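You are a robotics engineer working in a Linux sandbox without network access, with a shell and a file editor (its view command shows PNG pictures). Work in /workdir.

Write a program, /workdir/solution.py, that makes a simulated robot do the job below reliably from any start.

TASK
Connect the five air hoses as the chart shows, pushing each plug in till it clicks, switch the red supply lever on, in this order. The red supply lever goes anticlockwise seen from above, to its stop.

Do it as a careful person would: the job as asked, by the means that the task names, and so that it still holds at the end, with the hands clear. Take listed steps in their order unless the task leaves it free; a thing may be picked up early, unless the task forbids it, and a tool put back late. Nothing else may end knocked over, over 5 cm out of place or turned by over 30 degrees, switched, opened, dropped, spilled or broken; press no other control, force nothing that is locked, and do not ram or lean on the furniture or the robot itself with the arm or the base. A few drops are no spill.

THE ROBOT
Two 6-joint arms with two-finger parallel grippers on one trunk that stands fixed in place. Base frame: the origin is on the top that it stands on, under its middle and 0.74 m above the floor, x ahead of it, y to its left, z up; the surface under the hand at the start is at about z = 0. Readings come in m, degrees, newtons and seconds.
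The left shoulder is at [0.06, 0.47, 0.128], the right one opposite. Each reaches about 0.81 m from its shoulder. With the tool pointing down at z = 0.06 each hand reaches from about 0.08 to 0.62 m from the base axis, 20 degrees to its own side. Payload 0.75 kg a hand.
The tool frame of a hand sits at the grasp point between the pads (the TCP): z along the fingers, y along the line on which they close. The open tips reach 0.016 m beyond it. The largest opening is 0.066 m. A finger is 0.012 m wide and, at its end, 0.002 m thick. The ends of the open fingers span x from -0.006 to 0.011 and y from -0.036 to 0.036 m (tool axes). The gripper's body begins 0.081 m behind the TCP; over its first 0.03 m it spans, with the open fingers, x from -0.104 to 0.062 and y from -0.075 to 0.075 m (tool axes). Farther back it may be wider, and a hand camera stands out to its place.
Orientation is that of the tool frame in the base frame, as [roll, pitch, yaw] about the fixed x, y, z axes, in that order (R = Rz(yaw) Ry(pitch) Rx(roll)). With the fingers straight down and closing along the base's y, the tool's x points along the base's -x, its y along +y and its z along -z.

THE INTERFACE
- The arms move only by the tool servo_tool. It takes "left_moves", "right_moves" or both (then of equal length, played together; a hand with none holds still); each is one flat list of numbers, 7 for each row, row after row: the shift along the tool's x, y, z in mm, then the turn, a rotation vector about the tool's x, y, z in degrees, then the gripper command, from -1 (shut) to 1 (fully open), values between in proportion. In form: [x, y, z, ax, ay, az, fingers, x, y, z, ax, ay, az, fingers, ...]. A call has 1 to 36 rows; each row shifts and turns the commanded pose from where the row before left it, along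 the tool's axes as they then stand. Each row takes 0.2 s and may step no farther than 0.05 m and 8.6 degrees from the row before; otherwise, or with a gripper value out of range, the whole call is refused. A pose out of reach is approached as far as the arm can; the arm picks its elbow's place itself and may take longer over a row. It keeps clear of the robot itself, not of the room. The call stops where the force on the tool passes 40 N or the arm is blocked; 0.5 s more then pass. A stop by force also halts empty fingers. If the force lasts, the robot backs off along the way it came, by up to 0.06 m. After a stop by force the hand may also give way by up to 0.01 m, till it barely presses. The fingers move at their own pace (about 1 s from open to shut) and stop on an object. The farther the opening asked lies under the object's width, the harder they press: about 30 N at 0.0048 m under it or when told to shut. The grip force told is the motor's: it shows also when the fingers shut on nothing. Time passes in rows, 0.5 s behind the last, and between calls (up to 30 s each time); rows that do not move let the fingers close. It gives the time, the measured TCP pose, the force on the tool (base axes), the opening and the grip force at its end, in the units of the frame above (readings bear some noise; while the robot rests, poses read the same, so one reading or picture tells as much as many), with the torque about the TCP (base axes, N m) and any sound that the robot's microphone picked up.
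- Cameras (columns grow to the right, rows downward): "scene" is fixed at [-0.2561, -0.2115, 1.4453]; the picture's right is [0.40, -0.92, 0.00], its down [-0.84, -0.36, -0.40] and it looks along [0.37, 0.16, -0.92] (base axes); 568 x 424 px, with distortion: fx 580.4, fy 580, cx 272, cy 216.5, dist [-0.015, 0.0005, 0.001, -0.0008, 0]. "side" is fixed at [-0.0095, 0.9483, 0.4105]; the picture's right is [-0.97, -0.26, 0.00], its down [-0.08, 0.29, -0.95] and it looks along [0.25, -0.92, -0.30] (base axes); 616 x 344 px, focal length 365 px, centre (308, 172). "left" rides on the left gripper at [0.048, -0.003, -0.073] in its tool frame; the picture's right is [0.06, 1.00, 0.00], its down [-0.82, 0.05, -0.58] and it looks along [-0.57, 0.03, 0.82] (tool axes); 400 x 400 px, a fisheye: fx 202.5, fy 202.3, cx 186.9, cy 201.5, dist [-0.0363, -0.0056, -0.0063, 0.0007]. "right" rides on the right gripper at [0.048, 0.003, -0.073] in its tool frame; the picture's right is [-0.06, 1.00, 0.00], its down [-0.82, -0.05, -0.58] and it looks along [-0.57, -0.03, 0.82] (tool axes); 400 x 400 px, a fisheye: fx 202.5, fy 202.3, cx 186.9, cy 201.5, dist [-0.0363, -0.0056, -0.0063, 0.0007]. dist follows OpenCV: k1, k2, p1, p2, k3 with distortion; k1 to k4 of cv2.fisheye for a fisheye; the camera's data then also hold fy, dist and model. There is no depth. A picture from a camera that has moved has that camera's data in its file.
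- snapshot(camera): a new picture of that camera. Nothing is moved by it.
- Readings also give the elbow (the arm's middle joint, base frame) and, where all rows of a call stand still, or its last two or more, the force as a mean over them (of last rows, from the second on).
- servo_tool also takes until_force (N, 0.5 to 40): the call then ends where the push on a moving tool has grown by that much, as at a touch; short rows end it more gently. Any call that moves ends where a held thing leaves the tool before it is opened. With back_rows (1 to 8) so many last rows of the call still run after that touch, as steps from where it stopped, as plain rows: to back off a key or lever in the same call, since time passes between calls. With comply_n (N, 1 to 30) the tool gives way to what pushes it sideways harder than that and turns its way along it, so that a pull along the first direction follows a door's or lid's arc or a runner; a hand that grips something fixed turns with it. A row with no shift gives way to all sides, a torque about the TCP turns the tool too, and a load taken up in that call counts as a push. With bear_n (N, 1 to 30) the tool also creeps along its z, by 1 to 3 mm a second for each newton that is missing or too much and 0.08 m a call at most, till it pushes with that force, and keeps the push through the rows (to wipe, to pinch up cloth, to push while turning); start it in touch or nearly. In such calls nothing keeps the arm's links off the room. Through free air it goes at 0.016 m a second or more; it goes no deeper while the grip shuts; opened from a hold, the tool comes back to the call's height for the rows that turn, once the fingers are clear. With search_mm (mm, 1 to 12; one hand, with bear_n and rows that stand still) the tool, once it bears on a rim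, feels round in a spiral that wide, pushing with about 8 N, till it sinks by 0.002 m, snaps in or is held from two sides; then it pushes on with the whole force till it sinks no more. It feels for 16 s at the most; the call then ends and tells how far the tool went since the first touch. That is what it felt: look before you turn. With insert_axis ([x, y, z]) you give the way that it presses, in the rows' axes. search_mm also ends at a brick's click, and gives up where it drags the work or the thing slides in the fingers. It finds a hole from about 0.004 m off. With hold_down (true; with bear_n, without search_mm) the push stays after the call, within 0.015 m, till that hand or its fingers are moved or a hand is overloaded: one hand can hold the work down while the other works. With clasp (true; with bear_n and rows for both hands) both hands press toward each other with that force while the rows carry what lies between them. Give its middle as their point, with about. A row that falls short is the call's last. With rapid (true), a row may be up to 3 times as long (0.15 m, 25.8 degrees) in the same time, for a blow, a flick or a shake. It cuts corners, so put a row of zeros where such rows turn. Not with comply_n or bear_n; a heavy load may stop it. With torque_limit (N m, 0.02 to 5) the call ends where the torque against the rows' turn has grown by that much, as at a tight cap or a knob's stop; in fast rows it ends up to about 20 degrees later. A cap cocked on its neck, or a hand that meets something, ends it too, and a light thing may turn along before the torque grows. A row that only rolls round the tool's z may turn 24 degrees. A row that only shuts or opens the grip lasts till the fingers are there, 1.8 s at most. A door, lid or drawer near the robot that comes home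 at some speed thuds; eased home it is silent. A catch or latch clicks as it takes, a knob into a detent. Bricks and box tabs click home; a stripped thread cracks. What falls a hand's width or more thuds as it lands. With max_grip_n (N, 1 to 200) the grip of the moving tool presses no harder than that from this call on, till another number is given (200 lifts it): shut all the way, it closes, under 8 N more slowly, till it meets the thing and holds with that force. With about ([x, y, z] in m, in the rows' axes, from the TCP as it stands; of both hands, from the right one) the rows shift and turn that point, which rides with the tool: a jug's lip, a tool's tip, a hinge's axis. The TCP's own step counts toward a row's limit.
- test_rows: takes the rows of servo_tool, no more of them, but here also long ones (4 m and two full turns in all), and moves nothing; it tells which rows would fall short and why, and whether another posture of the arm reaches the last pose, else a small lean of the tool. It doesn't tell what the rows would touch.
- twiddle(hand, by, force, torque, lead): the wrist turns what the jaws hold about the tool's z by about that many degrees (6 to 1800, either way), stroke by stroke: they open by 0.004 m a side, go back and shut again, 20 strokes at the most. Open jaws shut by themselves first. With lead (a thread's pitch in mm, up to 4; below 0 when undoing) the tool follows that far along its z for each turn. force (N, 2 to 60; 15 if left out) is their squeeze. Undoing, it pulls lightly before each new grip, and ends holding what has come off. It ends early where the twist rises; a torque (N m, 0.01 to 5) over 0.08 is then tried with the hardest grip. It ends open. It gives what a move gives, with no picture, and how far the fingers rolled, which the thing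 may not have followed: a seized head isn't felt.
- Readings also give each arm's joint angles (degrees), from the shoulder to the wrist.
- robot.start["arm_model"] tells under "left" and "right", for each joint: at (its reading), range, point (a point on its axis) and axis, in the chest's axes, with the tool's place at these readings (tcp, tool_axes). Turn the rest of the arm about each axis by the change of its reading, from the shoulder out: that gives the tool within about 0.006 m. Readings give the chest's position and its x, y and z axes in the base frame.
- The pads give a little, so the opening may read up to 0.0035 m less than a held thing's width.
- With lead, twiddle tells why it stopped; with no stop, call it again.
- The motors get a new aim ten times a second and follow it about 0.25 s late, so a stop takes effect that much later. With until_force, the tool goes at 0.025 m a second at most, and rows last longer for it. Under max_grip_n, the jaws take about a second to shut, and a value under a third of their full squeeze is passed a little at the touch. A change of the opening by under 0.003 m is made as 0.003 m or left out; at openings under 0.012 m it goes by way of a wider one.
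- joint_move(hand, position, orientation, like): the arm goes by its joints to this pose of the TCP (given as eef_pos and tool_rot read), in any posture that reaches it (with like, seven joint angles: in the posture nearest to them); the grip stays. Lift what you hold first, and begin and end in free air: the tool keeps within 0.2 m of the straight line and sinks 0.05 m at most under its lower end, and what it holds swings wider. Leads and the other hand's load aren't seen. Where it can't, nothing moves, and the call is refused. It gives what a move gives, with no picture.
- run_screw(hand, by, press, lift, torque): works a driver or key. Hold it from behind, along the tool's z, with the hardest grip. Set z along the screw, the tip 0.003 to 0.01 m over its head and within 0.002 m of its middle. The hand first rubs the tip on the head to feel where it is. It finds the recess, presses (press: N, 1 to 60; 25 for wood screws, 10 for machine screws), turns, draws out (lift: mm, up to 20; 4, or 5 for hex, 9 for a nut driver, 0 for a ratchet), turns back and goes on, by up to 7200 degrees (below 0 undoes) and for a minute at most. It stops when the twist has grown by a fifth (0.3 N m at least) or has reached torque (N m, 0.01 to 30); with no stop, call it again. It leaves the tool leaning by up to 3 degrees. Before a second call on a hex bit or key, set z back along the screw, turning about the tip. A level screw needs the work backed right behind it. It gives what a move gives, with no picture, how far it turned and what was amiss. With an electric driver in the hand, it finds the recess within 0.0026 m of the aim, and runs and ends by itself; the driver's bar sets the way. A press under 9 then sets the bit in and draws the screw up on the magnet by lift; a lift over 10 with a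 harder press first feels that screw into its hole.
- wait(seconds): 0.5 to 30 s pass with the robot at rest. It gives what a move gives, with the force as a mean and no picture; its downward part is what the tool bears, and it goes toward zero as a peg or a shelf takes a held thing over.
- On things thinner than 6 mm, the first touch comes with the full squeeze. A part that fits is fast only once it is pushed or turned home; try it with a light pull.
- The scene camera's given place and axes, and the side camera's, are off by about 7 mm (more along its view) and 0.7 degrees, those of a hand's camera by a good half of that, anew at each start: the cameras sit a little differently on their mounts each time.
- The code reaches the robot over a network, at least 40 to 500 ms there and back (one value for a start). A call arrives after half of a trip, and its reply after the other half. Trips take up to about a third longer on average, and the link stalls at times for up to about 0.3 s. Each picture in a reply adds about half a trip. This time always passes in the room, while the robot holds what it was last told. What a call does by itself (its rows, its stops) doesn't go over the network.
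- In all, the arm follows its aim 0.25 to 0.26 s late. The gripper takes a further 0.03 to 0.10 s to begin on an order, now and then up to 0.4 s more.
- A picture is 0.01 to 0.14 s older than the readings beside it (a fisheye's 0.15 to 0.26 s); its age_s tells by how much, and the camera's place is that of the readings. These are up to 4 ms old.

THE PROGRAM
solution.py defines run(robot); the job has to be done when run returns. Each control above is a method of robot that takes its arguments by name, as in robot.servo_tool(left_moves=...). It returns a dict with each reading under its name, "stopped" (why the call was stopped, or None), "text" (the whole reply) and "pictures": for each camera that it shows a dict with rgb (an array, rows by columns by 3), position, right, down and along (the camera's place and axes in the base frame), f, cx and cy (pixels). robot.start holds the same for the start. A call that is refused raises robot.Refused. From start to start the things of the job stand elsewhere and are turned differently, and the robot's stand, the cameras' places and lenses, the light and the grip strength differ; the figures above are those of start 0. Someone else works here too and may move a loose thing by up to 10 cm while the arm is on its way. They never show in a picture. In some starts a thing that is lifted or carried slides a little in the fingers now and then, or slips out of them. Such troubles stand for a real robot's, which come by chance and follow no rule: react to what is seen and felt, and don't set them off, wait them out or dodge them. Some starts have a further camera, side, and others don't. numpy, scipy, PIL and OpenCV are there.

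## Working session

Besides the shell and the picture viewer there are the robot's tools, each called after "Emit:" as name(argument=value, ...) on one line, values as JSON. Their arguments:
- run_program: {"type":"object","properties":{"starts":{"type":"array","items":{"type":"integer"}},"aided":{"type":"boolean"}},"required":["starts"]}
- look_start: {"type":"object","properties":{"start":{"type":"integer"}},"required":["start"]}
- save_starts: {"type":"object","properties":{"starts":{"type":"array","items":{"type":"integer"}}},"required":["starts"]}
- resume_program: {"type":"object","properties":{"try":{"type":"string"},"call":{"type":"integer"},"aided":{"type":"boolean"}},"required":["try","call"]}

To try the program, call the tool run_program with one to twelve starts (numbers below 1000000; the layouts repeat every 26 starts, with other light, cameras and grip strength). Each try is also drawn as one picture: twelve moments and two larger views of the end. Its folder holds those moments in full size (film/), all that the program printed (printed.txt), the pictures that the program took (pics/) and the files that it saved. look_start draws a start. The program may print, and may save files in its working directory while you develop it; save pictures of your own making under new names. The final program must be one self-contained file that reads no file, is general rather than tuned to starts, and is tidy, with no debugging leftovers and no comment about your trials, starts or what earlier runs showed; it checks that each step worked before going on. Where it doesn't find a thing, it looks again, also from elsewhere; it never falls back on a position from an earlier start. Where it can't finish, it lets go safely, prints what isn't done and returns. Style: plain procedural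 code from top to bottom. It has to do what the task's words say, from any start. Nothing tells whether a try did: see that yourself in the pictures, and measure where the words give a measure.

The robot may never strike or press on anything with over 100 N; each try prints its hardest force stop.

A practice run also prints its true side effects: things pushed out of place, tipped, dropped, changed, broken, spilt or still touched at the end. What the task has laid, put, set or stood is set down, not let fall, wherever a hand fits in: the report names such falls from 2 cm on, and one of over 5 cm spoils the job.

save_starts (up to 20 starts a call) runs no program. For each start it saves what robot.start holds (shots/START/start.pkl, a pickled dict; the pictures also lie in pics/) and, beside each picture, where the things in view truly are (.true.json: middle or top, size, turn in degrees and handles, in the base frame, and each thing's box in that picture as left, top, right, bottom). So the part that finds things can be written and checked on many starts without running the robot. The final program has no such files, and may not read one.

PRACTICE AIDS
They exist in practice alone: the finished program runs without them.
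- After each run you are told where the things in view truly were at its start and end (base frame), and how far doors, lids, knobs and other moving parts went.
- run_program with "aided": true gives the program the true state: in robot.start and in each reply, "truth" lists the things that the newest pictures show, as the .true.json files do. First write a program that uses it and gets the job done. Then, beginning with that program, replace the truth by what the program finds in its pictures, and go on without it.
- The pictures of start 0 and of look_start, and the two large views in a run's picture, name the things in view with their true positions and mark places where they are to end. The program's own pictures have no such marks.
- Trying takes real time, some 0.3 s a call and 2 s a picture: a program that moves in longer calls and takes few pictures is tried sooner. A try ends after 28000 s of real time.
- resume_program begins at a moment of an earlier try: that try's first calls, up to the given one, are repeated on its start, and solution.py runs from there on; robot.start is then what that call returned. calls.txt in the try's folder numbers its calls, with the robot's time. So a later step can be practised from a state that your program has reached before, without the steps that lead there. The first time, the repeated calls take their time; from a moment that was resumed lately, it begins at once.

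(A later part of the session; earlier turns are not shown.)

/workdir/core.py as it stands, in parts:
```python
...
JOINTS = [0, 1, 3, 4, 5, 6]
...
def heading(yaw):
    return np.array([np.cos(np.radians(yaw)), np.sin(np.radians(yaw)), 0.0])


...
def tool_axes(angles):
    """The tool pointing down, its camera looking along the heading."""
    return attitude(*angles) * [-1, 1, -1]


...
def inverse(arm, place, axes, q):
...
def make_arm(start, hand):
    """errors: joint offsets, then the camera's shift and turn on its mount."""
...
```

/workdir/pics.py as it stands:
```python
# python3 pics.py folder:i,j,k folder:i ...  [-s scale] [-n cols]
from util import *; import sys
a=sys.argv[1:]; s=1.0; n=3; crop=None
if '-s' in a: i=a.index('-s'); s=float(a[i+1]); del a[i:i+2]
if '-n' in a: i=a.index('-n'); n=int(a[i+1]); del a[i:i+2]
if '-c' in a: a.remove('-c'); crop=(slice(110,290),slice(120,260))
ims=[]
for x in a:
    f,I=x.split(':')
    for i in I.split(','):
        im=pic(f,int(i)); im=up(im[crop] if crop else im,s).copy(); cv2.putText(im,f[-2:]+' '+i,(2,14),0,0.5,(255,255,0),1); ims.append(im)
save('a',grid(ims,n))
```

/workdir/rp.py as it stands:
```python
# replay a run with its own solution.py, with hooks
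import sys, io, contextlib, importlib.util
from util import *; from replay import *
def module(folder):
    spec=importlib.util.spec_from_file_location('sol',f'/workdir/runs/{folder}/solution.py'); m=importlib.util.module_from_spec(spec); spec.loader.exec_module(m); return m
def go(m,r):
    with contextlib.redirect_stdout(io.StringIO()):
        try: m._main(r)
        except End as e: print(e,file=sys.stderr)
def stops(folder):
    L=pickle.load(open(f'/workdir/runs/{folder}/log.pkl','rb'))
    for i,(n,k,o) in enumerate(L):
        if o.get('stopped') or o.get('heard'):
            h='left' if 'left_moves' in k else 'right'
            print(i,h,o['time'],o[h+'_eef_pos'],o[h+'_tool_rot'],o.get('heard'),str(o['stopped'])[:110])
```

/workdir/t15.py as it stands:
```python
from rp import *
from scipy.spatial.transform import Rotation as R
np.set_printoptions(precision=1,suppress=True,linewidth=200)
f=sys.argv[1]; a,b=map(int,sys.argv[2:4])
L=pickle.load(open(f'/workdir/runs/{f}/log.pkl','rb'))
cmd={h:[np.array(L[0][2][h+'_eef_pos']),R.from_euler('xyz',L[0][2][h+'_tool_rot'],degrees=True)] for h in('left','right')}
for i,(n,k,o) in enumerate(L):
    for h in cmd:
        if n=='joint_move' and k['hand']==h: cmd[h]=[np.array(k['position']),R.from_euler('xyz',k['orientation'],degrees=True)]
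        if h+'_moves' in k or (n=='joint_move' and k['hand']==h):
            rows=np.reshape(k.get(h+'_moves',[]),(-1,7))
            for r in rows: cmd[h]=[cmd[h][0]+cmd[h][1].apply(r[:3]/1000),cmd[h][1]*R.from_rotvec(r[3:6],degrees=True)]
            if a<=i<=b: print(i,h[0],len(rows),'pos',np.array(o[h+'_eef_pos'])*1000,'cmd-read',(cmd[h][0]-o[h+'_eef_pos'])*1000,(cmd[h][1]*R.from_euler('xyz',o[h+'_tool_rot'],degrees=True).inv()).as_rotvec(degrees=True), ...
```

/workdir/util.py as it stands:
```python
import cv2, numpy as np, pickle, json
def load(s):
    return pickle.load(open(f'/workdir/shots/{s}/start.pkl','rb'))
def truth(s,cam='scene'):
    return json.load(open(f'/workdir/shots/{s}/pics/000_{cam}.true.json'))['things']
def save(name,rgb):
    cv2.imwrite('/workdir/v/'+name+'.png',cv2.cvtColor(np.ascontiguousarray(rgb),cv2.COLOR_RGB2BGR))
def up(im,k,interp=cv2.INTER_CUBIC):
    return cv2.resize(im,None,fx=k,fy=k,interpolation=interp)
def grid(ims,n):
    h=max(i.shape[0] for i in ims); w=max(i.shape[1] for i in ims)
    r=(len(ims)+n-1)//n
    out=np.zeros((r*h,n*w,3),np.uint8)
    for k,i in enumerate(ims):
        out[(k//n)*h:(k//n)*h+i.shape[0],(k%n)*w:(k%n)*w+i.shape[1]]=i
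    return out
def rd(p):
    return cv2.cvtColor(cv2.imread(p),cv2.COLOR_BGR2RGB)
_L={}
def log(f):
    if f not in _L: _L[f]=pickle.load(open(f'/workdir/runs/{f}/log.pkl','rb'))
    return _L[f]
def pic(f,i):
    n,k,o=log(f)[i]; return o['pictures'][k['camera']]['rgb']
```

Emit:
run_program(starts=[0])

```text
start 0: the program ran to its end; ended at 20 s after 220 calls; force stops 0; side effects: none; picture: runs/013_start0/film.png
truly, at the start (base frame, m): green air hose middle [0.302, 0.149, 0.003]; green hose plug middle [0.281, 0.33, 0.008], turned 100.0 degrees; green hose plug middle [0.316, -0.033, 0.008], turned -90.0 degrees; blue air hose middle [0.259, -0.111, 0.007]; blue hose plug middle [0.277, 0.071, 0.008], turned 177.0 degrees; blue hose plug middle [0.215, -0.289, 0.008], turned -14.0 degrees; yellow air hose middle [0.125, 0.202, 0.003]; yellow hose plug middle [0.167, 0.38, 0.008], turned 33.0 degrees; yellow hose plug middle [0.083, 0.023, 0.008], turned 47.0 degrees; red air hose middle [0.266, 0.301, 0.003]; red hose plug middle [0.271, 0.484, 0.008], turned 57.0 degrees; red hose plug middle [0.261, 0.119, 0.008], turned 42.0 degrees; black air hose middle [0.265, -0.135, 0.003]; black hose plug middle [0.25, 0.046, 0.008], turned 128.0 degrees; black hose plug middle [0.284, -0.315, 0.008], turned 79.0 degrees; red supply lever middle [0.419, 0.155, 0.09], turned to 0.0 degrees (shut 0.0, open 90.0)
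truly, at the end (base frame, m): green air hose middle [0.302, 0.149, 0.003]; green hose plug middle [0.281, 0.33, 0.008], turned 100.0 degrees; green hose plug middle [0.316, -0.033, 0.008], turned -90.0 degrees; blue air hose middle [0.259, -0.111, 0.007]; blue hose plug middle [0.277, 0.071, 0.008], turned 177.0 degrees; blue hose plug middle [0.215, -0.289, 0.008], turned -14.0 degrees; yellow air hose middle [0.125, 0.202, 0.003]; yellow hose plug middle [0.167, 0.38, 0.008], turned 33.0 degrees; yellow hose plug middle [0.083, 0.023, 0.008], turned 47.0 degrees; red air hose middle [0.266, 0.301, 0.003]; red hose plug middle [0.271, 0.484, 0.008], turned 57.0 degrees; red hose plug middle [0.261, 0.119, 0.008], turned 42.0 degrees; black air hose middle [0.265, -0.135, 0.003]; black hose plug middle [0.25, 0.046, 0.008], turned 128.0 degrees; black hose plug middle [0.284, -0.315, 0.008], turned 79.0 degrees; red supply lever middle [0.419, 0.155, 0.09], turned to 0.0 degrees (shut 0.0, open 90.0)
truly, parts that move: red supply lever turns from 0 (shut) to 90 (open) degrees: 0 at the start, 0 to 0 on the way, 0 at the end
seated 0 notseated 0 stops 0 | 220 | cpu 1 wall 92 calls 1
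```

```bash
cd /workdir && python3 - <<'E'
import pickle,re
R=pickle.load(open('runs/013_start0/res.pkl','rb'))
print(R[0][5]); print(R[40][5]['text'][:600])
from collections import defaultdict
T=defaultdict(dict)
for az,rel,lean,pitch,z,t in R:
    m=re.search(r'row (\d+)',t['text'])
    why=re.search(r'row \d+: ([^;)]*)',t['text'])
    r=(28-(int(m[1])-3)) if m else 9
    T[(az,z,lean,pitch)][rel]='%3d%s'%(r,'' if not why else 'b' if 'body' in why[1] else 'j' if 'joint' in why[1] else '?')
for k in T: print(k,' '.join('%-5s'%v for v in T[k].values()))
E
```

```text
{'stopped': None, 'text': "left hand would fall short: row 18, 19, 20, 21 (row 18: the arm would meet the robot's body; short by 0.012 m and 0.0 degrees; no clear posture reaches the last pose from here)", 'left hand would fall short': "row 18, 19, 20, 21 (row 18: the arm would meet the robot's body; short by 0.012 m and 0.0 degrees; no clear posture reaches the last pose from here)", 'pictures': {}}
left hand would fall short: row 17, 18, 19, 20, 21 (row 17: the arm would meet the robot's body; short by 0.009 m and 0.0 degrees; no clear posture reaches the last pose from here)
(-90, 0.016, -12, 0)  13b   15b   15b   15b   15b   15b   16b   17b   19b   19b   16b 
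(-90, 0.016, -12, 20)  12b   14b   15b   16b   16b   18b   18b   20b   19b   17b   26j 
(-90, 0.016, 0, 0)  14b   16b   17b   17b   15b   15b   15b   16b   17b   17b   15b 
(-90, 0.016, 0, 20)  12b   14b   17b   18b   17b   19b   18b   18b   18b   16b   13b 
(-90, 0.016, 12, 0)  16b   17b   19b   19b   16b   15b   14b   15b   15b   15b   15b 
(-90, 0.016, 12, 20)  25j   16b   18b   20b   18b   19b   17b   17b   15b   15b   13b 
(-40, 0.016, -12, 0)  15b   16b   15b   16b   15b   13b   15b   19b   20b   18b   16b 
(-40, 0.016, -12, 20)  13b   15b   15b   17b   17b   19b   18b   21b   20b   16b   25j 
(-40, 0.016, 0, 0)  15b   17b   17b   17b   15b   13b   15b   17b   17b   17b   15b 
(-40, 0.058, 0, 0)  14b   16b   16b   16b   13b   12b   14b   16b   16b   16b   13b 
(-40, 0.016, 0, 20)  13b   16b   17b   19b   18b   19b   17b   19b   17b   16b   12b 
(-40, 0.058, 0, 20)  13b   15b   16b   17b   15b   13b   15b   17b   16b   15b   12b 
(-40, 0.016, 12, 0)  16b   19b   20b   18b   15b   13b   15b   16b   15b   16b   15b 
(-40, 0.016, 12, 20)  25j   17b   20b   21b   19b   19b   17b   17b   15b   15b   12b 
(10, 0.016, -12, 0)  15b   16b   15b   16b   14b   16b   16b   19b   20b   18b   16b 
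(10, 0.016, -12, 20)  13b   15b   16b   17b   18b   19b   19b   21b   19b   16b   24j 
(10, 0.016, 0, 0)  16b   17b   17b   17b   15b   13b   16b   17b   17b   17b   15b 
(10, 0.016, 0, 20)  14b   16b   18b   19b   19b   19b   18b   19b   17b   15b   13b 
(10, 0.016, 12, 0)  16b   19b   20b   18b   16b   15b   15b   16b   15b   16b   14b 
(10, 0.016, 12, 20)  26j   17b   20b   20b   19b   19b   17b   16b   15b   14b   13b 
```

```bash
cd /workdir && cat > t25.py <<'E'
import pickle,re
from core import *
np.set_printoptions(precision=3,suppress=True,linewidth=200)
R=pickle.load(open('runs/013_start0/res.pkl','rb'))
D=[]
for az,rel,lean,pitch,z,t in R:
    m=re.search(r'row (\d+)',t['text']); why=re.search(r'row \d+: ([^;)]*)',t['text'])
    r=(28-(int(m[1])-3))/100
    s=re.search(r'short by (\S+) m',t['text'])
    if 'body' in why[1]: D.append((az,rel,lean,pitch,z,r+0.005))
    else: print(az,rel,lean,pitch,t['text'][:200])
def clear(n,d):
    az,rel,lean,pitch,z,r=d
    P=np.array([[n[0],s*n[1],-n[2]] for s in (-1,1)]+[[n[3],0,-n[4]],[n[5],0,-n[6]]])
    p=np.r_[r*heading(az)[:2],z]+P@tool_axes((az+rel,lean,pitch)).T
    return np.hypot(p[:,0],p[:,1]).min()-n[7]
f=least_squares(lambda n:np.r_[[clear(n,d) for d in D],0.05*(n-[0,.075,.12,.07,.1,-.06,.1,.09])],[0,.075,.12,.07,.1,-.06,.1,.09])
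e=np.array([clear(f.x,d) for d in D]); print(f.x,e.std(),e.min(),e.max())
for d,x in zip(D,e):
    if abs(x)>0.014: print(d,round(x,3))
E
python3 t25.py
```

```text
-90 -150 12 20 left hand would fall short: row 6, 7, 8, 9, 10, 11, 12, 13, 14, 15, 16, 17, 18, 19, 20, 21 (row 6: joint 6 at its end (1 is at the shoulder); short by 0.011 m and 1.0 degrees; no clear posture reaches
-90 150 -12 20 left hand would fall short: row 5, 6, 7, 8, 9, 10, 11, 12, 13, 14, 15, 16, 17, 18, 19, 20, 21 (row 5: joint 6 at its end (1 is at the shoulder); short by 0.011 m and 1.0 degrees; no clear posture reac
-40 -150 12 20 left hand would fall short: row 6, 7, 8, 9, 10, 11, 12, 13, 14, 15, 16, 17, 18, 19, 20, 21 (row 6: joint 6 at its end (1 is at the shoulder); short by 0.011 m and 1.0 degrees; no clear posture reaches
-40 150 -12 20 left hand would fall short: row 6, 7, 8, 9, 10, 11, 12, 13, 14, 15, 16, 17, 18, 19, 20, 21 (row 6: joint 6 at its end (1 is at the shoulder); short by 0.011 m and 1.0 degrees; no clear posture reaches
10 -150 12 20 left hand would fall short: row 5, 6, 7, 8, 9, 10, 11, 12, 13, 14, 15, 16, 17, 18, 19, 20, 21 (row 5: joint 6 at its end (1 is at the shoulder); short by 0.011 m and 1.0 degrees; no clear posture reac
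10 150 -12 20 left hand would fall short: row 7, 8, 9, 10, 11, 12, 13, 14, 15, 16, 17, 18, 19, 20, 21 (row 7: joint 6 at its end (1 is at the shoulder); short by 0.011 m and 1.0 degrees; no clear posture reaches th
[-0.002  0.041  0.083  0.009  0.116  0.002  0.017  0.14 ] 0.008723455075702172 -0.05250850484670802 0.018318713007788534
(-90, -150, -12, 0, 0.016, 0.135) -0.016
(-40, -90, 0, 0, 0.058, 0.165) -0.016
(-40, -30, 0, 0, 0.058, 0.135) -0.018
(-40, -30, 0, 20, 0.058, 0.155) -0.026
(-40, 0, 0, 0, 0.058, 0.125) -0.024
(-40, 0, 0, 20, 0.058, 0.135) -0.053
(-40, 30, 0, 20, 0.058, 0.155) -0.026
(-40, 90, 0, 0, 0.058, 0.165) -0.016
(-40, 150, 0, 0, 0.058, 0.135) -0.022
(10, 0, -12, 0, 0.016, 0.165) 0.018
```

```bash
cd /workdir && python3 - <<'E'
from core import *
from util import *
np.set_printoptions(precision=3,suppress=True,linewidth=200)
s=load(0); m=s['arm_model']['left']
print(m['range'],m['at']); print(np.array(m['point'])); print(np.array(m['axis']))
arm=make_arm(s,'left'); q=np.radians(s['left_joint angles'])[JOINTS]
for az,rel,lean,pitch,r in [(-40,-150,12,20,.25),(-40,-150,12,20,.26),(-40,180,0,20,.2),(-40,180,0,10,.2),(-40,180,0,10,.16),(-40,150,0,10,.16),(-40,0,0,0,.2),(-40,90,24,0,.2),(-40,90,24,0,.15)]:
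    qq=q.copy()
    for t in np.linspace(0.1,1,10):
        qq=inverse(arm,np.r_[(arm.shoulder+(0.35+(r-.35)*t)*heading(az))[:2],0.2+(0.016-.2)*t],tool_axes(((az+rel)*t,lean*t,pitch*t)),qq)
    print(az,rel,lean,pitch,r,np.degrees(qq).round(1))
E
sed -n '/pic 419/,/pic 432/p' runs/012_start3/dev.txt | cut -c1-200; python3 t15.py 012_start3 420 430
```

```text
[[-175.0, 175.0], [-104.0, 70.0], [0.0, 0.0], [2.0, 178.0], [-175.0, 175.0], [-105.0, 126.0], [-175.0, 175.0]] [48.94, -5.19, 0.0, 78.95, 0.1, 107.06, 48.81]
[[ 0.06   0.47  -0.048]
 [ 0.06   0.47   0.   ]
 [ 0.06   0.47   0.   ]
 [ 0.081  0.446  0.304]
 [ 0.207  0.301  0.36 ]
 [ 0.27   0.229  0.388]
 [ 0.269  0.23   0.283]]
[[ 0.     0.    -1.   ]
 [ 0.754  0.657  0.   ]
 [ 0.     0.     0.   ]
 [ 0.754  0.657  0.   ]
 [-0.631  0.724 -0.28 ]
 [ 0.754  0.656 -0.002]
 [ 0.011 -0.01   1.   ]]
-40 -150 12 20 0.25 [  26.8    6.5  130.6   19.1   60.7 -177.4]
-40 -150 12 20 0.26 [  27.2    8.   128.5   19.2   61.2 -176.8]
-40 180 0 20 0.2 [ 40.    1.5 136.5  -0.   62.  180. ]
-40 180 0 10 0.2 [ 40.   -5.5 142.6  -0.   52.8 180. ]
-40 180 0 10 0.16 [ 40.  -12.7 150.2  -0.   52.4 180. ]
-40 150 0 10 0.16 [ 45.2 -13.5 150.9  -5.3  51.7 158.8]
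-40 0 0 0 0.2 [ 40.  -12.3 149.   -0.   43.4  -0.1]
-40 90 24 0 0.2 [ 40.    4.3 134.1   0.   65.6  89.9]
-40 90 24 0 0.15 [ 40.   -3.4 144.2   0.   63.1  89.9]
420 r 4 pos [186.8  92.7  46.7] cmd-read [2.7 1.3 4.2] [ 0.6 -0.4 -0.1] F [0.5 1.8 3.4] w37.8  
421 r 5 pos [194.1  93.6  27.7] cmd-read [1.7 4.2 6.4] [ 1.  -0.5  0.4] F [-1.  -5.6  2.1] w37.8  
422 r 4 pos [195.   95.3  23.2] cmd-read [1.1 5.3 5.9] [ 1.1 -0.4 -0. ] F [ -3.2 -15.9   3.3] w38.2  
423 r 1 pos [196.1  96.3  22.9] cmd-read [0.  4.3 6.2] [ 1.  -0.2  0.2] F [ -1.5 -11.5   1.4] w16.8  
424 r 4 pos [192.3  89.4  33.9] cmd-read [-1.8  7.5 27.2] [ 3.1 -0.4  0.4] F [ 0.2  0.8 -5.5] w16.8  
426 r 23 pos [184.  -38.3  68.2] cmd-read [  47.3 -152.5  -10.1] [-12.    2.7  34.9] F [ 3.8  4.5 -1.7] w16.8  stopped in row 12 (right hand): the forc
427 r 15 pos [179.7 -40.1  77.6] cmd-read [ 135.4 -311.9    6.6] [-19.3   0.5  28.2] F [ 3.1  5.9 -2.1] w16.4  stopped in row 5 (right hand): the force
428 r 4 pos [179.5 -40.5  55.7] cmd-read [ 137.4 -328.7    4.9] [-20.2   0.5  28.2] F [ 5.4 13.7  2.6] w16.4  
429 r 6 pos [178.3 -40.5  31.3] cmd-read [ 140.2 -339.     4.4] [-20.7   0.6  28.2] F [ 6.1 16.5  2.9] w16.4  
430 r 5 pos [177.  -39.   24.7] cmd-read [ 142.7 -342.3    2.2] [-20.9   0.6  28.1] F [ 3.6 14.  10.1] w14.8  
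```

```bash
cd /workdir && python3 pics.py 012_start3:403,418,425,435,436,437 -n 3 -s 1.2; python3 - <<'E'
from util import *
L=log('012_start3')
for i in (424,426,427): print(i,L[i][2]['stopped'],L[i][2]['right_joint angles'],L[i][2]['right_elbow'],[k for k in L[i][2] if 'reach' in k])
for t in L[425][2]['truth']: print(t['name'],t['centre'],t.get('tilt'))
E
```

```text
424 None [80.0, 47.5, 0.0, 53.4, -10.0, 74.1, 139.3] [0.105, -0.2131, 0.2871] []
426 stopped in row 12 (right hand): the force on the tool passed its limit at 46 N (the readings are from after the stop); the commanded pose is now the measured one [75.3, 16.3, 0.0, 100.6, -3.7, 51.6, 110.4] [0.096, -0.3331, 0.3989] []
427 stopped in row 5 (right hand): the force on the tool passed its limit at 48 N (the readings are from after the stop); the commanded pose is now the measured one [76.6, 11.9, 0.0, 106.4, -7.1, 43.8, 122.0] [0.0879, -0.353, 0.4092] []
green air hose [0.192, 0.214, 0.019] None
green hose plug [0.236, 0.346, 0.008] 90
green hose plug [0.312, 0.144, 0.045] 90
blue air hose [0.17, 0.021, 0.02] None
blue hose plug [0.312, 0.094, 0.045] 90
blue hose plug [0.124, -0.128, 0.009] 73
yellow air hose [0.222, 0.141, 0.027] None
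yellow hose plug [0.312, 0.259, 0.045] 90
yellow hose plug [0.235, -0.018, 0.008] 89
red air hose [0.209, 0.249, 0.008] None
red hose plug [0.319, 0.386, 0.008] 90
red hose plug [0.195, 0.086, 0.019] 92
black air hose [0.222, -0.178, 0.016] None
black hose plug [0.207, 0.0, 0.008] 90
black hose plug [0.312, -0.303, 0.045] 90
red supply lever [0.369, 0.105, 0.09] NoneTraceback (most recent call last):
  File "/workdir/pics.py", line 11, in <module>
    im=pic(f,int(i)); im=up(im[crop] if crop else im,s).copy(); cv2.putText(im,f[-2:]+' '+i,(2,14),0,0.5,(255,255,0),1); ims.append(im)
  File "/workdir/util.py", line 24, in pic
    n,k,o=log(f)[i]; return o['pictures'][k['camera']]['rgb']
                                          ~^^^^^^^^^^
KeyError: 'camera'
```

View /workdir/v/a.png

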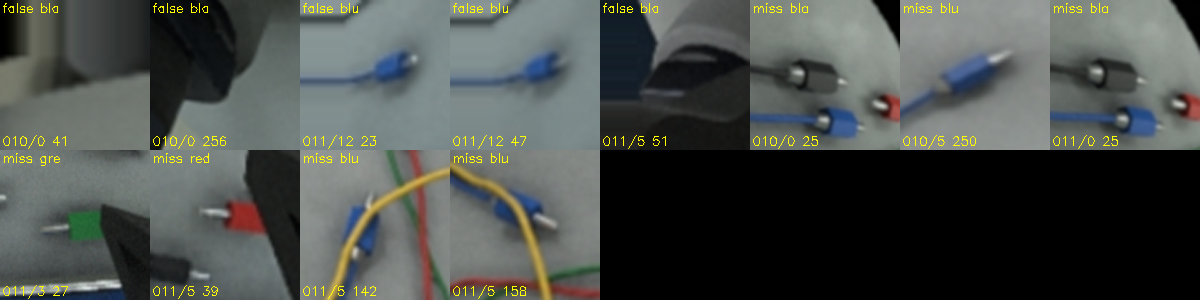

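```bash
cd /workdir && sed -i 's/    n,k,o=log(f)\[i\]; return/    while log(f)[i][0]!="snapshot": i-=1\n    n,k,o=log(f)[i]; return/' util.py && python3 pics.py 012_start3:403,418,425,435,437,441 -n 3 -s 1.2
```

```text
(no output)
```

View /workdir/v/a.png

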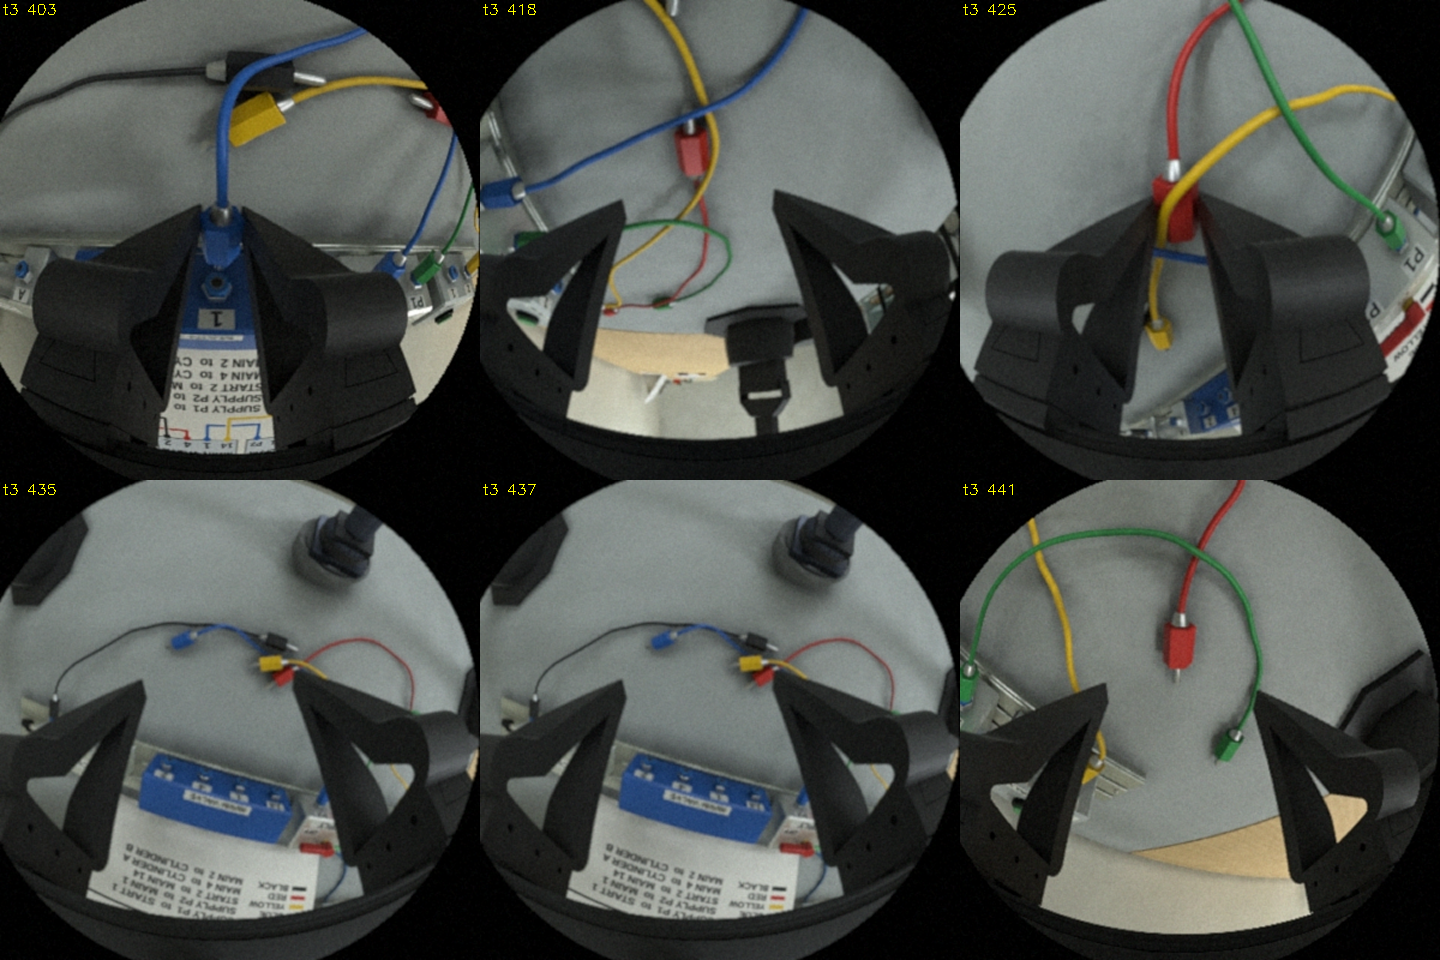

